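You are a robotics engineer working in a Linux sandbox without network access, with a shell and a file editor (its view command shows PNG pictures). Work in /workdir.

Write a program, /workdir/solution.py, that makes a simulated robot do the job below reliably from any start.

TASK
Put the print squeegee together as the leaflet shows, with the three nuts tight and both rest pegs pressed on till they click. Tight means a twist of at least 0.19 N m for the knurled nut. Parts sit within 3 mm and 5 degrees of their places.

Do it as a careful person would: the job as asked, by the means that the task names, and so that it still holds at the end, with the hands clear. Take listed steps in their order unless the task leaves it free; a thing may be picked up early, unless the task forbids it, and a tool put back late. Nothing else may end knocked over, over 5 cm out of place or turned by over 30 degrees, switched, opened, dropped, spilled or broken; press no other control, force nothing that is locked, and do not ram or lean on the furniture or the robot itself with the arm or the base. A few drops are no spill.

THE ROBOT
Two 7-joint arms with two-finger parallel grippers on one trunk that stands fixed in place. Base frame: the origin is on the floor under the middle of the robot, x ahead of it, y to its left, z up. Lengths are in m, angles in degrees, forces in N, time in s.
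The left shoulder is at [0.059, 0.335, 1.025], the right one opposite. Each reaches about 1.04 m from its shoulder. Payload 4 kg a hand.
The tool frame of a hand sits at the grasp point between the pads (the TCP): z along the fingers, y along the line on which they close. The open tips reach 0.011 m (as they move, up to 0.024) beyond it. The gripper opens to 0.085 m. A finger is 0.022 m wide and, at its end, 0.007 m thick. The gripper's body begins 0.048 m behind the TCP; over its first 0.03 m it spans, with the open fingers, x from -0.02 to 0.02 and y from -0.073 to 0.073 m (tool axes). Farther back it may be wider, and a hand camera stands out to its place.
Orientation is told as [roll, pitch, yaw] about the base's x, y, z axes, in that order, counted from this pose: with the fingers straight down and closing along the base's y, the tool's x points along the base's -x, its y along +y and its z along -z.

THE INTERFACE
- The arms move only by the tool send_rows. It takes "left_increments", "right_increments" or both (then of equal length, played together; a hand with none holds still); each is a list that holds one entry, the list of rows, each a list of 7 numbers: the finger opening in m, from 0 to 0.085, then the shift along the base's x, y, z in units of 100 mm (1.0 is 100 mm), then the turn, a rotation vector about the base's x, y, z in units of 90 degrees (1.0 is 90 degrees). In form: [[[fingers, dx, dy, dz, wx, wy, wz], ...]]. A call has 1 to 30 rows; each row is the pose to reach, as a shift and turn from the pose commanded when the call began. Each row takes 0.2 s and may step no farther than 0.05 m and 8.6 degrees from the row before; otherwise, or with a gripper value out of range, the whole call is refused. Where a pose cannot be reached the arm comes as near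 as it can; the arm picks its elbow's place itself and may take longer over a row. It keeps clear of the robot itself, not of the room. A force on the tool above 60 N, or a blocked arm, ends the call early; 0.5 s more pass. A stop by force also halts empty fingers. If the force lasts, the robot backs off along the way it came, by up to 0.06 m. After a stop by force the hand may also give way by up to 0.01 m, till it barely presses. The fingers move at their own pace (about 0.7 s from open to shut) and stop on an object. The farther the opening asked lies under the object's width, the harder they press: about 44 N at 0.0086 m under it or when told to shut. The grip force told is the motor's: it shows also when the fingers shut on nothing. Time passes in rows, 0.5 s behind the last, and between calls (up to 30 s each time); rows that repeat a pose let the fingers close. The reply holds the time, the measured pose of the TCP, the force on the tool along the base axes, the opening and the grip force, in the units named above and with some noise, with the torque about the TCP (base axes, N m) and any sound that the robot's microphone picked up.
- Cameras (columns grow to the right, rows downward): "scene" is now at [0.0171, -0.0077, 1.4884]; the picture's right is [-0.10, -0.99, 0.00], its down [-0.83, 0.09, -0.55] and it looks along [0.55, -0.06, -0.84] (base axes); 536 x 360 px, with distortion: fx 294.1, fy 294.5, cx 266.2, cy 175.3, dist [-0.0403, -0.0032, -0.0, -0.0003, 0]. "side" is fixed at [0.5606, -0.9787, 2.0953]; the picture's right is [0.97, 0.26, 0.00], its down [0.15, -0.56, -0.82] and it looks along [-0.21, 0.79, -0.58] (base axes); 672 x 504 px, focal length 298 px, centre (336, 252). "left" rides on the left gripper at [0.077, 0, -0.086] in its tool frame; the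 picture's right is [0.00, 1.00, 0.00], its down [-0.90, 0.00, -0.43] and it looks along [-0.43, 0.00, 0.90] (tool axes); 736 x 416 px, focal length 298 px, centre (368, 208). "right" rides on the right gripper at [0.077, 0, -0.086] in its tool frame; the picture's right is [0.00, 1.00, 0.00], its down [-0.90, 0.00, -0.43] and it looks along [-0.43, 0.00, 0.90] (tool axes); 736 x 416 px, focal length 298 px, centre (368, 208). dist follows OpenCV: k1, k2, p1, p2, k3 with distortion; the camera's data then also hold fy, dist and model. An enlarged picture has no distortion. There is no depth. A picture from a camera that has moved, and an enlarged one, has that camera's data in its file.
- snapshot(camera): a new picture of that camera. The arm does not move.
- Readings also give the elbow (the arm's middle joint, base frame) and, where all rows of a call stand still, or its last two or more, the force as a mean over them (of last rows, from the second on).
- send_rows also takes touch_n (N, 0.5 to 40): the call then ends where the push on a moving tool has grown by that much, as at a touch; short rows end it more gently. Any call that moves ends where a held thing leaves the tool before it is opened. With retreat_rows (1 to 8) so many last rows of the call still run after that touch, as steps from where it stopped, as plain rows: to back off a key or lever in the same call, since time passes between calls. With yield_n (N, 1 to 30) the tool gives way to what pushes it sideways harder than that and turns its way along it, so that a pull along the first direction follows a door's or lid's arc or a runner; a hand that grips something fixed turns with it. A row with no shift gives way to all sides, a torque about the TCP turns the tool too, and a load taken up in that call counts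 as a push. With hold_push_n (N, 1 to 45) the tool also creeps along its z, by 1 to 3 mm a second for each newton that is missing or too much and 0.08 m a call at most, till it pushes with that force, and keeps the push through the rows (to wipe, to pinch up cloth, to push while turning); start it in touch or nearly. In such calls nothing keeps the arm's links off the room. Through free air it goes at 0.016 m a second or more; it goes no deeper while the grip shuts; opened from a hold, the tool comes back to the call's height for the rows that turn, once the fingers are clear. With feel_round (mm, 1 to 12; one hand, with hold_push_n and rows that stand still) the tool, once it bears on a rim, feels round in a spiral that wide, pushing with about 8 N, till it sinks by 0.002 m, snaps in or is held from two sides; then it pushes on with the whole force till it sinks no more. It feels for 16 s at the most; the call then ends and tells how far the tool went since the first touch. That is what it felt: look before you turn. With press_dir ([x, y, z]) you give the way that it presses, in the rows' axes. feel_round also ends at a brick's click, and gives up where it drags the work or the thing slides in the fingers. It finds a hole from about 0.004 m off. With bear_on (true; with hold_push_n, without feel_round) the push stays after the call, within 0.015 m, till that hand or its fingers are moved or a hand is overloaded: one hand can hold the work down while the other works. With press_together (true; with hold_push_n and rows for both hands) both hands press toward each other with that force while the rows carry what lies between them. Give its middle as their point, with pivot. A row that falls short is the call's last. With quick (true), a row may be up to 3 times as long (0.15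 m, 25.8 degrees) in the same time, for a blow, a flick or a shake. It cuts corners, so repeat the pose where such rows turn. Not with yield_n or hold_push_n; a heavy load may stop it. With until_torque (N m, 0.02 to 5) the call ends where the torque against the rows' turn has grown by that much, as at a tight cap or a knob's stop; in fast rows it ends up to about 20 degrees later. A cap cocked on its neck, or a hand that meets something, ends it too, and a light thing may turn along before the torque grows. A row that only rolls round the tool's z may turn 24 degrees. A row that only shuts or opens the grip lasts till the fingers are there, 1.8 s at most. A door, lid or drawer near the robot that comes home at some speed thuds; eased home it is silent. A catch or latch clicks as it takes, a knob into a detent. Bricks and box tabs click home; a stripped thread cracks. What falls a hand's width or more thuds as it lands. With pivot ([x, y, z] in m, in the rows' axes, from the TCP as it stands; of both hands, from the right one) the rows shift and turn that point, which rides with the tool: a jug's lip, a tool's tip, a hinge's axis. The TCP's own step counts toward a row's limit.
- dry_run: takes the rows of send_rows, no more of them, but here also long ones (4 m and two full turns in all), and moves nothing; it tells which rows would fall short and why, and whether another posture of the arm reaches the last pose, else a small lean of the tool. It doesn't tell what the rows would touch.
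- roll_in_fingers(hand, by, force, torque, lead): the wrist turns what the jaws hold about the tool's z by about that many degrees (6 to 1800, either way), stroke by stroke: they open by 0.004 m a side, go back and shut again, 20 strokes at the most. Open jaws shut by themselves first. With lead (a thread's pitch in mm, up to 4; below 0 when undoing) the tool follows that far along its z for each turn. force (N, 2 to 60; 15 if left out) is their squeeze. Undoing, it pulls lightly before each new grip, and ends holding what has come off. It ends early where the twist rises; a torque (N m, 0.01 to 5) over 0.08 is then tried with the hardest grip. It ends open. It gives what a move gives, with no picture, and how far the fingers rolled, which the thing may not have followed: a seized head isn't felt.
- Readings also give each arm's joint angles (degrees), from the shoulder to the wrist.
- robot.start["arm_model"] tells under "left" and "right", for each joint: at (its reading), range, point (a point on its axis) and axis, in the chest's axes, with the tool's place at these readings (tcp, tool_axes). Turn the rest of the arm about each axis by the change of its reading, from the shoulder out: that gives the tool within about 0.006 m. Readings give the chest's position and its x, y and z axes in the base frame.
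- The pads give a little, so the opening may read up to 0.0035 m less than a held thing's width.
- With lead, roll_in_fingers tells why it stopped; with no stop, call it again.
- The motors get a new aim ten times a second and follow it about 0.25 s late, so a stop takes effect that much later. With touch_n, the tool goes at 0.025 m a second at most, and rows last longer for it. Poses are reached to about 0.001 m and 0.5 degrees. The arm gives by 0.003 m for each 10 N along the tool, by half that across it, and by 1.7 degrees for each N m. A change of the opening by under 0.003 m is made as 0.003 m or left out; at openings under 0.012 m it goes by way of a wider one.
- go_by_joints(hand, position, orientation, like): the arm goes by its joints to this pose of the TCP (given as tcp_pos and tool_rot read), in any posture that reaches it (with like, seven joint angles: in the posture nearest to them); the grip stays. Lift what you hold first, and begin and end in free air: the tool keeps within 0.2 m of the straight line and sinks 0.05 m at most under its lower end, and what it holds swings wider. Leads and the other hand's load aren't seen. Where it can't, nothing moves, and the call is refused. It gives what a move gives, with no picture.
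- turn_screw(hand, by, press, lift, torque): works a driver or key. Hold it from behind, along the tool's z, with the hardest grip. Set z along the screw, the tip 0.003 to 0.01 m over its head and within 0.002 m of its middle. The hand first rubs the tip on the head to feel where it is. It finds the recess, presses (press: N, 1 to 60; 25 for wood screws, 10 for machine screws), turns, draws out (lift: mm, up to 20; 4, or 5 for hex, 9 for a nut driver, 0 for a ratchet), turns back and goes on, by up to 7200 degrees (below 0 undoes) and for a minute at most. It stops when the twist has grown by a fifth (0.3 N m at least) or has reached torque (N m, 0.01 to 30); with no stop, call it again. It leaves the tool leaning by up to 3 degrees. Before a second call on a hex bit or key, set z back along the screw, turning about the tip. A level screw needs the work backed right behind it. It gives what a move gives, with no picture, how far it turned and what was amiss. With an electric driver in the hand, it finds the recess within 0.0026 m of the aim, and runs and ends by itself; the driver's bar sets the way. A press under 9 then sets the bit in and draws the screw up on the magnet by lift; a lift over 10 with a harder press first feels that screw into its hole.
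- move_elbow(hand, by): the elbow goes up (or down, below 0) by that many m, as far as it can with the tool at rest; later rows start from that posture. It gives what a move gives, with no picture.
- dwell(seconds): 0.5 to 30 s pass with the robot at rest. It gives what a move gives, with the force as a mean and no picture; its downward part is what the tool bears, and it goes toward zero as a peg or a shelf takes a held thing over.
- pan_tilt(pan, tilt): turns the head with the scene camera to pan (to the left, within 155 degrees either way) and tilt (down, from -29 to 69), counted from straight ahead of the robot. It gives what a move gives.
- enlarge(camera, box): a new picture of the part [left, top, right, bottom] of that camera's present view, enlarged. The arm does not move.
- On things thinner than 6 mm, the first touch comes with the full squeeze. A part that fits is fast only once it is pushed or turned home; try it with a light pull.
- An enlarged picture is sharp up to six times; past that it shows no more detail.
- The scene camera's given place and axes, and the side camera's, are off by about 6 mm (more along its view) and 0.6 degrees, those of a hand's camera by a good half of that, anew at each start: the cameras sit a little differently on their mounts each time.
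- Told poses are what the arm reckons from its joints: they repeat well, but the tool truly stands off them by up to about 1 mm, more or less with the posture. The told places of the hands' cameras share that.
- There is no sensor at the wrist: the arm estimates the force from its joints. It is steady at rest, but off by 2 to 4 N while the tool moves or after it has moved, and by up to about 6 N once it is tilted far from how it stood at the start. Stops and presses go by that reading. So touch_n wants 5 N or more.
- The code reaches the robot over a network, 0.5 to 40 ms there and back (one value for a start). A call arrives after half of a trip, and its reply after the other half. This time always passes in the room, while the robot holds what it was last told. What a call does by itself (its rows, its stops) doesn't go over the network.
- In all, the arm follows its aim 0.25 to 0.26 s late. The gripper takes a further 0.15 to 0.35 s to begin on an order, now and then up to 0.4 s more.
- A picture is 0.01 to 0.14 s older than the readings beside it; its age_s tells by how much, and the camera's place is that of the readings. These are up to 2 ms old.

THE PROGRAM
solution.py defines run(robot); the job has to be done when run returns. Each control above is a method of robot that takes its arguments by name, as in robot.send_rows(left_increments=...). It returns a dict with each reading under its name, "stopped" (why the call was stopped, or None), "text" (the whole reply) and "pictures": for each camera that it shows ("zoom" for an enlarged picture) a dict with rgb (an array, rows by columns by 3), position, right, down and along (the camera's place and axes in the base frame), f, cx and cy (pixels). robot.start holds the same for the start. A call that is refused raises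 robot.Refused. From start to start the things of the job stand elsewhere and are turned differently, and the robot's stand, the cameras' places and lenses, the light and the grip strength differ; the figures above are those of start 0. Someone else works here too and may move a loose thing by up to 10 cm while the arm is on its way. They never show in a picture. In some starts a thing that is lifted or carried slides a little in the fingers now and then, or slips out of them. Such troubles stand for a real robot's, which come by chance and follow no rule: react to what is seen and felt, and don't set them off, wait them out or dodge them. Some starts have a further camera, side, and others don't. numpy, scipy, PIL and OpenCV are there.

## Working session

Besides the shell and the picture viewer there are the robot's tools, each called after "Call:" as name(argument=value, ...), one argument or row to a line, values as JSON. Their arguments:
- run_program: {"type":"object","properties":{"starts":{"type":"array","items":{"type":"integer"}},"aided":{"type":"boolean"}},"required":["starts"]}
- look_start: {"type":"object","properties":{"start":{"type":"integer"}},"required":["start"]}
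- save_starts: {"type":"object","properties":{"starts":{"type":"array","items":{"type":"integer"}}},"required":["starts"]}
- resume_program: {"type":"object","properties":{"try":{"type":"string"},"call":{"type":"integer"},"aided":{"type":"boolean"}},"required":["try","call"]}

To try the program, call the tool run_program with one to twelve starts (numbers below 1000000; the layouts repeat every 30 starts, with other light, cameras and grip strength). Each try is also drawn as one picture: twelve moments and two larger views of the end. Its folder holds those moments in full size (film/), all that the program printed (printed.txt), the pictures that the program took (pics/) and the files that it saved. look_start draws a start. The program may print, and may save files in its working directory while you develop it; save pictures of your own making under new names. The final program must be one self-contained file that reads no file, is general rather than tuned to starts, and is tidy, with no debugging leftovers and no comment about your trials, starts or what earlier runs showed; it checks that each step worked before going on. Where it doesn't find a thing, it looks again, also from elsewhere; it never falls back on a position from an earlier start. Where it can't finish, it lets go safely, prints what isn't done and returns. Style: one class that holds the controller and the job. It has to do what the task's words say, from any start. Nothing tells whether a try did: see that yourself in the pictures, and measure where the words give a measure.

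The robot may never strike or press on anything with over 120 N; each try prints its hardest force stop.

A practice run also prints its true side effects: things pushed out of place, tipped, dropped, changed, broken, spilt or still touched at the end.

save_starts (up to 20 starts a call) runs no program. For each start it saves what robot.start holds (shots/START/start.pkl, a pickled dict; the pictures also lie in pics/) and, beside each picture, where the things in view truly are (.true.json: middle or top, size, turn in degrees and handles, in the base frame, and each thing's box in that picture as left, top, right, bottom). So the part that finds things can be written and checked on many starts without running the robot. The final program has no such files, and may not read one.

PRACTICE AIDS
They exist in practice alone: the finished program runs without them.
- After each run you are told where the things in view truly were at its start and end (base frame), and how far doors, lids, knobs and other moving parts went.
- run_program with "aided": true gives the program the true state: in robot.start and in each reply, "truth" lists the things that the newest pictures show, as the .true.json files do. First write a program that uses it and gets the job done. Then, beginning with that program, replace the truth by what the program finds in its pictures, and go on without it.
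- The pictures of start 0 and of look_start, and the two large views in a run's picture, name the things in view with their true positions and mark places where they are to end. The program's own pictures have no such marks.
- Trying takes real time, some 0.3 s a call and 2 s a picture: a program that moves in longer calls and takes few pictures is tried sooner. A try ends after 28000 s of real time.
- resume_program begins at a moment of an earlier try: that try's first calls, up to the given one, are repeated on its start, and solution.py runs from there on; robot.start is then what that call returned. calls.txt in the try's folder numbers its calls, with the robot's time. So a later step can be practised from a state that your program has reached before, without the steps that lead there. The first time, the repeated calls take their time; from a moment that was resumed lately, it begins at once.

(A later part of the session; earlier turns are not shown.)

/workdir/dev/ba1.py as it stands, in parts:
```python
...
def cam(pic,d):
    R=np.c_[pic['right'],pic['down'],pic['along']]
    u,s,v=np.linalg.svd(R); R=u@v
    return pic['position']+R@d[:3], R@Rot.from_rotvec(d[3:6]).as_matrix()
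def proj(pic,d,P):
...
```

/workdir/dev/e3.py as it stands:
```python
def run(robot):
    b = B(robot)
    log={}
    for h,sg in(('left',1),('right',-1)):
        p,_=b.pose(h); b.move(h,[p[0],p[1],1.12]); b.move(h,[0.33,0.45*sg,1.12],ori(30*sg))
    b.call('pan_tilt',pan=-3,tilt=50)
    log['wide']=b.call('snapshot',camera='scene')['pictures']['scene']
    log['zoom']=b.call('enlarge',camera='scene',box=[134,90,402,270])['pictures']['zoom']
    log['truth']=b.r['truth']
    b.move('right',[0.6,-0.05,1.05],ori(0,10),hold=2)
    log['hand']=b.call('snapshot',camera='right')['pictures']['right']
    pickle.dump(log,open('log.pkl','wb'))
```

View /workdir/pics/m.png

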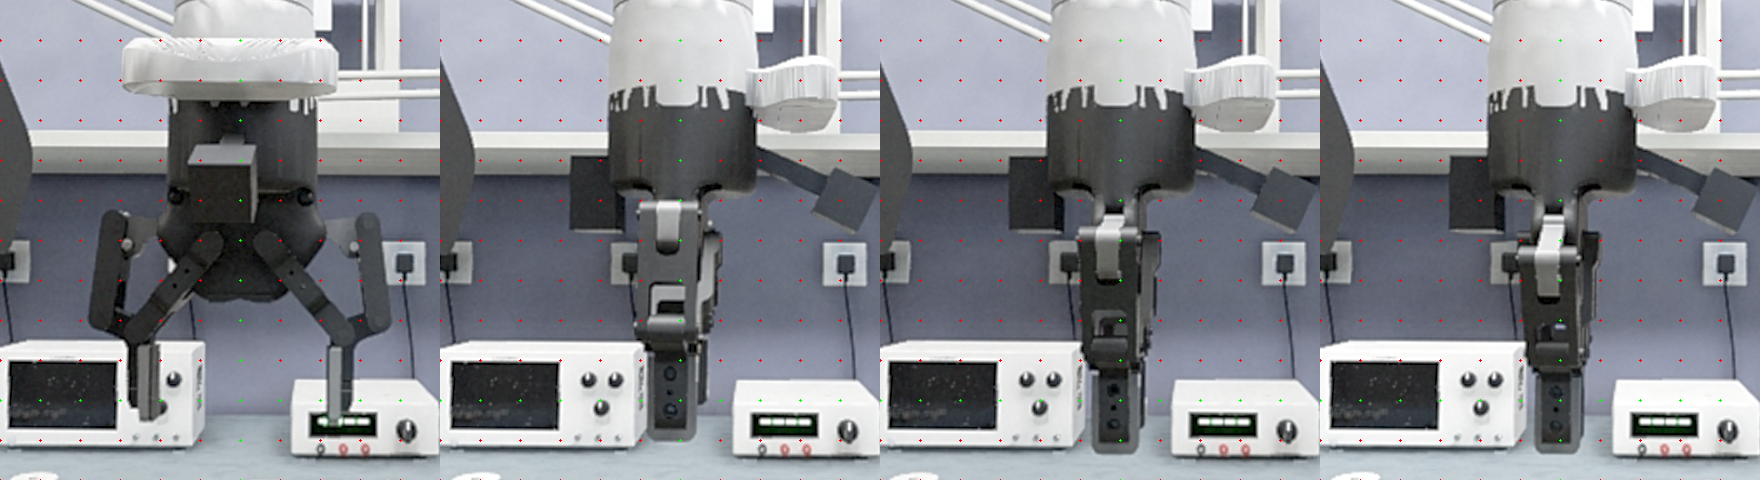

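```bash
mkdir -p /workdir/src; cd /workdir; cat > src/0_head.py <<'EOF'
"""Puts the print squeegee together: rubber, clamp bar, three knurled nuts, two rest pegs.

Lengths are in mm and angles in degrees. A pose is a 4 x 4 matrix in the base frame.
The handle, the rubber and the bar have their x along the row of studs or holes, with the
middle one at the origin, and their y toward the handle's tube. Their z counts from the table
(handle) or from the top face (rubber, bar). A nut's or peg's z is its axis, from the open end.
"""
import itertools
from types import SimpleNamespace

import cv2
import numpy as np
from scipy.optimize import least_squares
from scipy.spatial.transform import Rotation

HANDS = ("left", "right")
FINGERS_DOWN = np.diag([-1.0, 1.0, -1.0, 1.0])
WIDE_OPEN = 85.0
HEADINGS = {"left": (-65.0, 275.0), "right": (-275.0, 65.0)}
WRIST_BEHIND_TCP = 309.0

HALF_LENGTH = 125.0
STUDS = (-90.0, 0.0, 90.0)
PINS = (-45.0, 45.0)
PIN_Y = 36.0
FLANGE_Y, TUBE_Y = (-15.0, 15.0), (15.0, 57.0)
FLANGE_TOP, TUBE_TOP, STUD_TOP, PIN_TOP = 7.0, 24.0, 30.0, 34.0
REST_TOP = 12.0
HOLE_RADIUS = 3.5
PLATES = {
    "rubber": SimpleNamespace(y=(-36.0, 14.0), thick=9.0, seat=16.0, colour="green"),
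    "bar": SimpleNamespace(y=(-14.0, 14.0), thick=7.0, seat=23.0, colour="blue"),
}
# Round parts, as (radius, height) pairs.
SHAPES = {
    "nut": ((12.3, 4.0), (12.3, 13.6), (11.9, 14.0)),
    "peg": ((8.3, 0.0), (9.0, 0.7), (9.0, 21.0), (6.0, 24.0)),
}
# Range of hue, and least saturation, against the table's grey.
COLOURS = {
    "green": (95, 165, 0.14),
    "blue": (200, 250, 0.42),
    "red": (335, 16, 0.42),
    "brass": (28, 64, 0.33),
}


def frame(position=(0, 0, 0), yaw=0.0, tilt=0.0):
    pose = np.eye(4)
    pose[:3, :3] = Rotation.from_euler("yz", [tilt, yaw], degrees=True).as_matrix()
    pose[:3, 3] = position
    return pose


def stance(position, yaw, tilt=0.0):
    """Pose of a hand whose jaws close level; a positive tilt raises its camera."""
    return frame(position, yaw, tilt) @ FINGERS_DOWN


def nudge(change):
    """Pose from a shift and a rotation vector, six numbers in all."""
    pose = frame(change[:3])
    pose[:3, :3] = Rotation.from_rotvec(change[3:], degrees=True).as_matrix()
    return pose


def difference(start, goal):
    """Shift and rotation vector, in the base's axes, from one pose to another."""
    turn = Rotation.from_matrix(goal[:3, :3] @ start[:3, :3].T)
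    return goal[:3, 3] - start[:3, 3], turn.as_rotvec(degrees=True)


def place(pose, points):
    return np.asarray(points, float) @ pose[:3, :3].T + pose[:3, 3]


def raised(pose, height):
    return frame((0, 0, height)) @ pose


def heading(pose):
    return float(np.degrees(np.arctan2(-pose[0, 1], pose[1, 1])))


def lean(pose):
    return float(np.degrees(np.arccos(np.clip(pose[2, 2], -1, 1))))


def corners(xs, ys, zs):
    return np.array(list(itertools.product(xs, ys, zs)), float)


inverse, norm = np.linalg.inv, np.linalg.norm


EOF
cat > src/1_motion.py <<'EOF'
class SqueegeeJob:
    def __init__(self, robot):
        self.robot = robot
        self.now = dict(robot.start)
        self.jaws = {hand: WIDE_OPEN for hand in HANDS}
        self.lens = {hand: robot.start["pictures"][hand] for hand in HANDS}
        self.mount = {hand: inverse(self.pose(hand)) @ self.told_camera(self.lens[hand]) for hand in HANDS}
        self.mount_error = {hand: np.eye(4) for hand in HANDS}
        self.shoulder = {
            hand: 1000 * (np.array(robot.start["arm_model"][hand]["point"][1]) @ np.array(robot.start["chest axes"])
                          + robot.start["chest position"])
            for hand in HANDS
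        }
        self.held = {hand: None for hand in HANDS}
        self.table = None
        self.parts = {}
        self.fitted = []

    # ---------------------------------------------------------------- moving

    def ask(self, control, **arguments):
        reply = getattr(self.robot, control)(**arguments)
        self.now.update(reply)
        return reply

    def pose(self, hand):
        pose = frame(1000 * np.array(self.now[hand + "_tcp_pos"]))
        pose[:3, :3] = Rotation.from_euler("xyz", self.now[hand + "_tool_rot"], degrees=True).as_matrix()
        return pose @ FINGERS_DOWN

    def opening(self, hand):
        return 1000 * self.now[hand + "_gripper_width"]

    def rows(self, hand, steps):
        """Rows for a list of (shift, rotation vector) steps."""
        return {hand + "_increments": [[
            [self.jaws[hand] / 1000, *(float(v) / 100 for v in shift), *(float(v) / 90 for v in turn)]
            for shift, turn in steps
        ]]}

    def send(self, hand, steps, **options):
        return self.ask("send_rows", **self.rows(hand, steps), **options)

    @staticmethod
    def wrist_heading(hand, pose):
        """The pose's heading, counted so that it lies in the range of that wrist."""
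        low = np.mean(HEADINGS[hand]) - 180
        return (heading(pose) - low) % 360 + low

    def line(self, hand, start, goal, pace=30.0, turn_pace=7.5):
        """Evenly spaced poses up to the goal, turning the way round that the wrist allows."""
        yaw = self.wrist_heading(hand, goal) - self.wrist_heading(hand, start)
        shift = goal[:3, 3] - start[:3, 3]
        rest = difference(start, frame(yaw=-yaw) @ goal)[1]
        count = max(1, int(np.ceil(max(norm(shift) / pace, np.hypot(yaw, norm(rest) * 1.1) / turn_pace))))
        poses = []
        for share in np.arange(1, count + 1) / count:
            pose = frame(yaw=share * yaw) @ nudge(np.r_[0, 0, 0, share * rest]) @ start
            pose[:3, 3] = start[:3, 3] + share * shift
            poses.append(pose)
        return poses

    def follow(self, hand, poses, **options):
        """Plays the poses one to a row. Tells whether the hand got to the last."""
        for first in range(0, len(poses), 20):
            before = poses[first - 1] if first else self.pose(hand)
            steps = [difference(before, pose) for pose in poses[first:first + 20]]
            if first + 20 >= len(poses):
                steps.append(steps[-1])
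            if self.send(hand, steps, **options)["stopped"]:
                return False
        return self.is_at(hand, poses[-1])

    def is_at(self, hand, pose):
        shift, turn = difference(self.pose(hand), pose)
        return norm(shift) < 3 and norm(turn) < 1.5

    def move(self, hand, goal, pace=30.0, **options):
        return self.follow(hand, self.line(hand, self.pose(hand), goal, pace), **options)

    def settle(self, hand, goal):
        """Brings the hand as near to the goal as the arm's steps of 1 mm and 0.5 degrees allow."""
        for _ in range(4):
            shift, turn = difference(self.pose(hand), goal)
            if norm(shift) > 30 or norm(turn) > 7:
                self.move(hand, goal)
                continue
            shift = np.where(np.abs(shift) > 0.55, np.round(shift), 0)
            turn = np.where(np.abs(turn) > 0.3, np.round(2 * turn) / 2, 0)
            if not shift.any() and not turn.any():
                break
            count = int(norm(shift) // 8) + 1
            self.send(hand, [(shift * min(i / count, 1), turn * min(i / count, 1)) for i in range(1, count + 2)])
        return self.is_at(hand, goal)

    def lift(self, hand, height, pace=12.0, **options):
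        """Goes straight up, or down if the height is below zero."""
        count = int(np.clip(np.ceil(abs(height) / pace), 1, 29))
        steps = [((0, 0, height * min(i / count, 1)), (0, 0, 0)) for i in range(1, count + 2)]
        return self.send(hand, steps, **options)

    def lower_to(self, hand, height, force=8.0, pace=2.0):
        """Sinks till the TCP is at that height or something is felt. Returns the height it is short by."""
        self.lift(hand, height - self.pose(hand)[2, 3], pace, touch_n=force)
        return self.pose(hand)[2, 3] - height

    def set_jaws(self, hand, opening):
        self.jaws[hand] = float(np.clip(opening, 0, WIDE_OPEN))
        self.send(hand, [((0, 0, 0), (0, 0, 0))] * 2)
        return self.opening(hand)

    @staticmethod
    def tip_reach(opening):
        """How far the fingertips stand beyond the TCP at this opening."""
        return np.sqrt(57.5 ** 2 - (opening / 2 - 5.5) ** 2) - 33.1

EOF
cat > src/2_vision.py <<'EOF'
    # ---------------------------------------------------------------- pictures

    @staticmethod
    def told_camera(picture):
        pose = frame(1000 * np.array(picture["position"]))
        pose[:3, :3] = Rotation.from_matrix(np.c_[picture["right"], picture["down"], picture["along"]]).as_matrix()
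        return pose

    def make_view(self, picture, hand=None):
        told = self.told_camera(picture)
        view = SimpleNamespace(
            rgb=cv2.GaussianBlur(picture["rgb"].astype(np.float32), (0, 0), 0.7),
            told=told,
            camera=told @ self.mount_error[hand] if hand else told,
            f=picture["f"],
            centre=np.array([picture["cx"], picture["cy"]]) - 0.5,
            hidden=np.zeros(picture["rgb"].shape[:2], np.uint8),
        )
        if hand:
            for box in self.finger_boxes(self.opening(hand)):
                self.hide(view, place(self.pose(hand), box))
        return view

    def hide(self, view, points):
        """Marks what a convex body with these corners covers in the picture."""
        pixels = self.project(view, points)
        cv2.fillConvexPoly(view.hidden, cv2.convexHull(np.clip(pixels, -2e4, 2e4).astype(np.int32)), 1)

    def look(self, hand, points=None):
        """A picture from the hand's camera, enlarged round the given points."""
        lens = self.lens[hand]
        size = np.array(lens["rgb"].shape[1::-1])
        if points is not None:
            whole = SimpleNamespace(camera=self.pose(hand) @ self.mount[hand] @ self.mount_error[hand],
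                                    f=lens["f"], centre=np.array([lens["cx"], lens["cy"]]))
            box = self.zoom_box(self.project(whole, points), size)
            if box:
                return self.make_view(self.ask("enlarge", camera=hand, box=box)["pictures"]["zoom"], hand)
        return self.make_view(self.ask("snapshot", camera=hand)["pictures"][hand], hand)

    @staticmethod
    def zoom_box(pixels, size):
        pixels = np.clip(pixels, 0, size)
        share = max(np.max(np.ptp(pixels, axis=0) / size), 1 / 6)
        if share > 0.9:
            return None
        half = share * size / 2
        middle = np.clip((pixels.min(0) + pixels.max(0)) / 2, half, size - half)
        return [int(round(v)) for v in (*(middle - half), *(middle + half))]

    @staticmethod
    def project(view, points):
        local = (np.asarray(points, float) - view.camera[:3, 3]) @ view.camera[:3, :3]
        return local[..., :2] / np.maximum(local[..., 2:], 1.0) * view.f + view.centre

    @staticmethod
    def on_level(view, pixels, height):
        """Where the rays through these pixels meet a level plane."""
        pixels = np.asarray(pixels, float)
        rays = np.concatenate([(pixels - view.centre) / view.f, np.ones_like(pixels[..., :1])], -1)
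        rays = rays @ view.camera[:3, :3].T
        eye = view.camera[:3, 3]
        return eye + rays * (height - eye[2]) / np.minimum(rays[..., 2:], -1e-3)

    @staticmethod
    def sample(image, pixels):
        grid = pixels.reshape(-1, pixels.shape[-2], 2).astype(np.float32)
        values = cv2.remap(image, grid, None, cv2.INTER_LINEAR, borderMode=cv2.BORDER_REPLICATE)
        return values.reshape(*pixels.shape[:-1], *image.shape[2:])

    def in_sight(self, view, pixels):
        inside = np.all((pixels > 2) & (pixels < np.array(view.hidden.shape[::-1]) - 3), axis=-1)
        return inside & (self.sample(view.hidden, pixels) == 0)

    # ---------------------------------------------------------------- outlines of the parts

    @staticmethod
    def edge(start, end, spacing):
        """Points along a straight edge, each with its direction: rows of six numbers."""
        start, end = np.array(start, float), np.array(end, float)
        count = max(1, round(norm(end - start) / spacing))
        points = start + np.outer((np.arange(count) + 0.5) / count, end - start)
        return np.c_[points, np.tile((end - start) / norm(end - start), (count, 1))]

    @staticmethod
    def ring(centre, radius, count):
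        angles = np.linspace(0, 2 * np.pi, count, endpoint=False)
        cos, sin = np.cos(angles), np.sin(angles)
        return np.c_[centre + radius * np.c_[cos, sin, 0 * cos], -sin, cos, 0 * cos]

    def turned(self, shape, foot=(0, 0, 0)):
        """Points on a round body."""
        return np.vstack([self.ring(np.add(foot, (0, 0, z)), radius, 48)[:, :3] for radius, z in shape])

    @staticmethod
    def silhouette(points, eye, spacing):
        """The outline of a convex body as the eye sees it."""
        ahead = points.mean(0) - eye
        axes = np.linalg.svd(ahead[None])[2][1:]
        flat = (points - eye) @ axes.T / ((points - eye) @ ahead)[:, None] * (ahead @ ahead)
        order = cv2.convexHull(flat.astype(np.float32), returnPoints=False).ravel()
        order = np.r_[order, order[0]]
        along = np.r_[0, np.cumsum(norm(np.diff(flat[order], axis=0), axis=1))]
        stops = np.arange(spacing / 2, along[-1], spacing)
        behind, before = (np.stack([np.interp((stops + step) % along[-1], along, column)
                                    for column in points[order].T], 1) for step in (-0.25, 0.25))
        return np.c_[(before + behind) / 2, (before - behind) / norm(before - behind, axis=1, keepdims=True)]

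    def plate_outline(self, name):
        near, far = PLATES[name].y
        pieces = [self.ring((x, 0, 0), HOLE_RADIUS, 24) for x in STUDS]
        pieces += [self.edge((-HALF_LENGTH, y, 0), (HALF_LENGTH, y, 0), 6) for y in (near, far)]
        pieces += [self.edge((x, near + 2, 0), (x, far - 2, 0), 3) for x in (-HALF_LENGTH, HALF_LENGTH)]
        return lambda eye: np.vstack(pieces)

    def post_outline(self, x, y, foot, top, eye):
        shape = ((3.0, foot), (3.0, top - 1), (2.0, top))
        return self.silhouette(self.turned(shape, (x, y, 0)), eye, 1.0)

    def handle_outline(self, eye):
        """Edges of the handle that are in sight with the parts fitted so far."""
        covered = max([FLANGE_TOP] + [PLATES[name].seat for name in PLATES if name in self.fitted])
        low = [self.post_outline(x, 0, covered, STUD_TOP, eye) for x in STUDS if ("nut", x) not in self.fitted]
        if covered == FLANGE_TOP:
            low.append(self.edge((-HALF_LENGTH, FLANGE_Y[0], covered), (HALF_LENGTH, FLANGE_Y[0], covered), 6))
            low += [self.edge((x, FLANGE_Y[0], covered), (x, FLANGE_Y[1], covered), 3)
                    for x in (-HALF_LENGTH, HALF_LENGTH)]
        pieces = [self.post_outline(x, PIN_Y, TUBE_TOP, PIN_TOP, eye) for x in PINS if ("peg", x) not in self.fitted]
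        pieces += [self.edge((x, TUBE_Y[0] + 3, TUBE_TOP), (x, TUBE_Y[1] - 3, TUBE_TOP), 3)
                   for x in (-HALF_LENGTH, HALF_LENGTH)]
        pieces.append(self.edge((-HALF_LENGTH, TUBE_Y[1] - 0.3, TUBE_TOP - 1), (HALF_LENGTH, TUBE_Y[1] - 0.3, TUBE_TOP - 1), 12))
        for piece in low:
            share = np.clip((TUBE_TOP - piece[:, 2]) / (eye[2] - piece[:, 2]), 0, 1)
            pieces.append(piece[piece[:, 1] + share * (eye[1] - piece[:, 1]) < TUBE_Y[0] - 1])
        return np.vstack(pieces)

    def round_outline(self, kind):
        body = self.turned(SHAPES[kind])
        return lambda eye: self.silhouette(body, eye, 1.0)

    # ---------------------------------------------------------------- fitting outlines to pictures

    def find_edges(self, view, outline, pose, reach):
        """For each visible point of the outline: its normal, and how far off the picture's edge lies along it."""
        eye = place(inverse(pose), view.camera[:3, 3])
        samples = outline(eye)
        points, tangents = samples[:, :3], samples[:, 3:]
        normals = np.cross(points - eye, tangents)
        normals /= norm(normals, axis=1, keepdims=True)
        pixel = np.median(place(inverse(view.camera) @ pose, points)[:, 2]) / view.f
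        step = max(pixel / 2, 0.06)
        count = int(max(reach, 1.5 * pixel) / step) + 2
        offsets = step * np.arange(-count, count + 1)
        lines = points[:, None] + offsets[:, None] * normals[:, None]
        profile = sum(self.sample(view.rgb, self.project(view, place(pose, lines + side * tangents[:, None])))
                      for side in (-0.3, 0, 0.3)) / 3
        slope = norm(profile[:, 2:] - profile[:, :-2], axis=2) * max(pixel, 0.2) / (2 * step)
        peaks = (slope[:, 1:-1] >= slope[:, 2:]) & (slope[:, 1:-1] > slope[:, :-2])
        merit = peaks * slope[:, 1:-1] * np.exp(-(offsets[2:-2] / offsets[-1]) ** 2)
        best, rows = merit.argmax(1) + 1, np.arange(len(points))
        left, top, right = (slope[rows, best + i] for i in (-1, 0, 1))
        gaps = offsets[best + 1] + step * np.clip((right - left) / (2 * (2 * top - left - right) + 1e-6), -1, 1)
        weights = np.clip((merit.max(1) - 3) / 12, 0, 1)
        seen = self.in_sight(view, self.project(view, place(pose, lines[:, [0, count, -1]]))).all(1)
        return points[seen], normals[seen], gaps[seen], weights[seen], np.full(seen.sum(), max(pixel, 0.35))

    def fit(self, views, outline, pose, freedom, reaches=(2.5, 1.5, 1.0, 0.7, 0.7)):
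        """Lays the outline on the pictures' edges. Freedom: how far the pose may be off along and about its axes.

        Returns the pose and the share of the outline that lies on an edge.
        """
        total = np.zeros(6)
        prior = np.diag(1 / np.maximum(freedom, 1e-3) ** 2)
        for reach in reaches:
            found = [self.find_edges(view, outline, pose @ nudge(total), reach) for view in views]
            points, normals, gaps, weights, slack = (np.concatenate(column) for column in zip(*found))
            if len(points) < 20:
                return pose, 0.0
            slopes = np.c_[normals, np.radians(np.cross(points, normals))]
            change = np.zeros(6)
            for _ in range(5):
                trust = weights / (1 + ((gaps - slopes @ change) / np.maximum(reach / 3, slack / 2)) ** 2) ** 2
                weighted = slopes.T * trust / 0.6 ** 2
                change = np.linalg.solve(weighted @ slopes + prior, weighted @ gaps - prior @ total)
            total += change
        return pose @ nudge(total), float(np.mean(weights * (np.abs(gaps - slopes @ change) < slack)))

    def search(self, view, outline, pose, span, turn, step=1.0):
        """The level shift and turn of the pose, within these limits, that best lays the outline on edges."""
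        samples = outline(place(inverse(pose), view.camera[:3, 3]))
        samples = samples[::len(samples) // 250 + 1]
        points, tangents = place(pose, samples[:, :3]), samples[:, 3:] @ pose[:3, :3].T
        along = self.project(view, points + 0.1 * tangents) - self.project(view, points)
        down, right = (along / norm(along, axis=1, keepdims=True) * (-1, 1)).T
        blur = max(0.5, 0.5 * step * view.f / place(inverse(view.camera), pose[:3, 3])[2])
        image = cv2.GaussianBlur(view.rgb, (0, 0), blur)
        dx, dy = (cv2.Sobel(image, cv2.CV_32F, *order) * max(blur, 1) / 8 for order in ((1, 0), (0, 1)))
        tensor = np.dstack([(dx * dx).sum(2), (dx * dy).sum(2), (dy * dy).sum(2)]) * (view.hidden == 0)[..., None]
        tensor[[0, -1]] = tensor[:, [0, -1]] = 0
        across = np.stack([right ** 2, 2 * right * down, down ** 2], 1)
        lengthwise = np.stack([down ** 2, -2 * right * down, right ** 2], 1)
        grid = np.arange(-span, span + step / 2, step)
        shifts = corners(grid, grid, [0])
        size = np.max(norm(points - points.mean(0), axis=1))
        best = (-np.inf, pose)
        for yaw in np.linspace(-turn, turn, 2 * int(np.radians(turn) * size / step) + 1):
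            spin = frame(pose[:3, 3], yaw) @ frame(-pose[:3, 3])
            values = self.sample(tensor, self.project(view, place(spin, points) + shifts[:, None]))
            strength = [np.sqrt(np.abs((values * weights).sum(2))) for weights in (across, lengthwise)]
            scores = np.tanh(np.maximum(strength[0] - strength[1], 0) / 15).mean(1)
            if scores.max() > best[0]:
                best = (scores.max(), frame(shifts[scores.argmax()]) @ spin @ pose)
        return best[1]

    # ---------------------------------------------------------------- colours

    @staticmethod
    def balanced(rgb):
        """The picture scaled so that its commonest grey, the table's, reads 1."""
        pixels = rgb[::4, ::4].reshape(-1, 3)
        top = pixels.max(1)
        grey = pixels[(top > 60) & (top < 250) & (pixels.min(1) > 0.68 * top)]
        return rgb / (np.median(grey, axis=0) if len(grey) > 50 else np.float32(170))

    def colour_mask(self, rgb, colour):
        low, high, least = COLOURS[colour]
        hue, saturation, value = cv2.split(cv2.cvtColor(self.balanced(rgb), cv2.COLOR_RGB2HSV))
        return ((hue - low) % 360 <= (high - low) % 360) & (saturation > least) & (saturation * value > 0.11)

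    def patches(self, view, colour, height):
        """Patches of a colour, measured on the level plane at that height."""
        mask = (self.colour_mask(view.rgb, colour) & (view.hidden == 0)).astype(np.uint8)
        found = []
        for contour in cv2.findContours(mask, cv2.RETR_EXTERNAL, cv2.CHAIN_APPROX_NONE)[0]:
            if cv2.contourArea(contour) < 12:
                continue
            rim = self.on_level(view, contour[:, 0], height)[:, :2].astype(np.float32)
            middle, (length, width), yaw = cv2.minAreaRect(rim)
            if width > length:
                length, width, yaw = width, length, yaw + 90
            found.append(SimpleNamespace(middle=np.array([*middle, height]), length=length, width=width, yaw=yaw,
                                         area=cv2.contourArea(rim), contour=contour))
        return found

    def finger_boxes(self, opening):
        """Corners of the fingers and the palm, in the tool frame."""
        tip, inner = self.tip_reach(opening), opening / 2
        boxes = [corners((-20, 20), (-40, 40), (-100, -48))]
        for side in (-1, 1):
            knuckle = corners((-14, 14), (side * inner, side * (inner + 31)), (tip - 56, tip - 39))
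            boxes.append(corners((-11.5, 11.5), (side * inner, side * (inner + 8)), (tip - 40, tip)))
            boxes.append(np.vstack([knuckle, corners((-20, 20), (side * 12, side * 68), (-95, -63 - opening / 4))]))
        return boxes

EOF
cat > dev/off.py <<'EOF'
"""offline helpers"""
import sys, glob, pickle, json, numpy as np, cv2
from PIL import Image
from types import SimpleNamespace
np.set_printoptions(precision=2, suppress=True, linewidth=180)
src=''.join(open(f).read() for f in sorted(glob.glob('/workdir/src/[0-9]*.py')))
exec(compile(src,'solution','exec'))
def newjob(start=0):
    return SqueegeeJob(SimpleNamespace(start=pickle.load(open(f'/workdir/shots/{start}/start.pkl','rb'))))
def overlay(job,view,outline,pose,im=None,k=1):
    if im is None:
        im=view.rgb.copy(); im[view.hidden>0]=im[view.hidden>0]*0.6+(40,0,40); im=cv2.resize(np.clip(im,0,255).astype(np.uint8),None,fx=k,fy=k,interpolation=cv2.INTER_CUBIC)
    s=outline(place(inverse(pose),view.camera[:3,3]))
    for p in job.project(view,place(pose,s[:,:3])):
        cv2.circle(im,tuple(int(v) for v in np.clip((p+.5)*k-.5,-9999,9999)*16),12,(255,0,255),-1,cv2.LINE_AA,4)
    return im
def grid(ims,cols,out='/workdir/pics/m.png',scale=1):
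    h=max(i.shape[0] for i in ims); w=max(i.shape[1] for i in ims); W=np.zeros((h*((len(ims)+cols-1)//cols),w*cols,3),np.uint8)
    for k,i in enumerate(ims): W[h*(k//cols):h*(k//cols)+i.shape[0],w*(k%cols):w*(k%cols)+i.shape[1]]=i
    if scale!=1: W=cv2.resize(W,None,fx=scale,fy=scale,interpolation=cv2.INTER_AREA)
    Image.fromarray(W).save(out)
def p6(T): return np.r_[T[:3,3],Rotation.from_matrix(T[:3,:3]).as_euler('xyz',degrees=True)]
EOF
cat > dev/t1.py <<'EOF'
exec(open('dev/off.py').read())
import time
ims=[]
for st in (0,7):
  log=pickle.load(open(f'runs/004_start{st}/log.pkl','rb'))
  job=newjob(st)
  tr={t['name']:t for l in log for t in l['r']['truth']}
  for h in ('right','left'):
    T=tr['squeegee rubber']; g=frame(np.array(T['centre'])*1000,T['yaw'])@frame((0,11,4.5))
    seen=[]
    for l in log:
        if l['h']!=h or l['tag']!='rubber': continue
        job.now.update(l['r']); v=job.make_view(l['pic'],h); o=job.plate_outline('rubber')
        p=job.search(v,o,g,10,3); p,q=job.fit([v],o,p,(5,5,8,2,2,3)); seen.append((v,p))
    key=np.array([(-90,0,0),(0,0,0),(90,0,0),(-60,-36,0),(60,-36,0)])
    def res(x):
        out=[]
        for v,p in seen:
            w=SimpleNamespace(camera=v.told@nudge(x[:6]),f=v.f,centre=v.centre)
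            out.append((job.project(w,place(frame(x[6:9],x[9]),key))-job.project(v,place(p,key)))*norm(p[:3,3]-v.camera[:3,3])/v.f)
        return np.ravel(out)
    s=least_squares(res,np.r_[np.zeros(6),g[:3,3],heading(g)]); print(st,h,s.x,np.sqrt(np.mean(s.fun**2)))
    job.mount_error[h]=nudge(s.x[:6])
    for v,p in seen:
        v.camera=v.told@job.mount_error[h]; p,q=job.fit([v],o,frame(s.x[6:9],s.x[9]),(5,5,8,5,5,3)); print('   R',p6(p),round(q,2)) if h=='right' and st==0 else 0
    T=tr['squeegee handle']; g=frame(np.array(T['centre'])*1000,T['yaw'])@frame((0,-21,-17))
    for l in log:
        if l['h']!=h or l['tag']!='handle': continue
        job.now.update(l['r']); v=job.make_view(l['pic'],h); o=job.handle_outline
        t=time.time(); p=job.search(v,o,g@frame((4,-6,0),1),12,3); t=time.time()-t; p,q=job.fit([v],o,p,(5,5,3,0,0,3)); print('   H',p6(p)[[0,1,2,5]],round(q,2),round(t,2))
        if st==0 and h=='right': ims.append(overlay(job,v,o,p,k=2)[:,:])
grid([ims[0],ims[3]],1)
EOF
python3 dev/t1.py
```

```text
0 right [   0.62   -1.15    6.14   -0.36   -0.56    0.56  531.25 -134.06  760.95  -43.66] 0.20797073686438414
   R [ 531.38 -134.1   760.87   -0.11   -0.02  -43.68] 1.0
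   R [ 531.25 -134.3   760.81    1.14    0.11  -43.59] 1.0
   R [ 531.34 -133.79  760.49   -0.39    0.25  -43.49] 1.0
   R [ 531.14 -134.05  761.12   -0.23    0.14  -43.58] 0.99
   R [ 531.56 -133.91  761.09   -0.3    -0.04  -43.66] 1.0
   R [ 531.53 -133.91  761.17   -0.88    0.2   -43.76] 1.0
   R [ 531.36 -134.09  761.09   -0.61    0.17  -43.69] 0.99
   R [ 530.95 -133.79  760.95   -0.89    0.1   -43.79] 1.0
   R [ 531.46 -134.12  760.74    0.16    0.1   -43.61] 1.0
   R [ 530.71 -133.86  761.78    0.77   -0.02  -43.69] 1.0
   H [645.33 -90.6  742.03 -44.44] 0.61 0.16
   H [646.67 -92.85 738.58 -44.22] 0.68 0.2
   H [645.73 -91.01 740.07 -44.53] 0.56 0.19
   H [645.88 -90.59 739.94 -44.32] 0.61 0.16
   H [645.81 -91.48 740.3  -44.28] 0.57 0.14
0 left [  -0.14   -0.5     3.31    0.07    0.66   -0.58  530.81 -135.71  759.75  -42.43] 0.20082593942113222
   H [645.82 -94.43 738.94 -42.98] 0.69 0.15
   H [646.18 -95.3  737.08 -43.09] 0.71 0.18
   H [645.37 -93.76 739.75 -43.22] 0.55 0.16
   H [646.02 -94.03 739.41 -42.9 ] 0.61 0.15
   H [646.17 -94.29 739.69 -43.07] 0.63 0.15
7 right [   0.95   -0.47    0.51   -0.19    0.13   -0.14  514.37 -153.34  760.65  -45.  ] 0.13592830867757602
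   H [559.96 -92.53 739.78 -55.75] 0.63 0.14
   H [558.01 -88.98 740.1  -55.93] 0.54 0.15
   H [559.58 -92.72 741.58 -55.84] 0.63 0.16
   H [560.4  -92.58 739.59 -55.87] 0.57 0.16
   H [559.86 -93.11 740.3  -55.95] 0.66 0.13
7 left [  -0.38    1.57   -4.94   -0.15    0.15   -0.68  515.14 -154.81  761.05  -44.63] 0.13093823006691652
   H [560.82 -94.36 739.96 -55.37] 0.62 0.14
   H [560.43 -93.57 738.91 -55.57] 0.61 0.13
   H [560.25 -94.67 742.21 -55.43] 0.59 0.14
   H [561.26 -94.56 740.24 -55.45] 0.55 0.14
   H [561.07 -94.58 740.78 -55.55] 0.65 0.13
```

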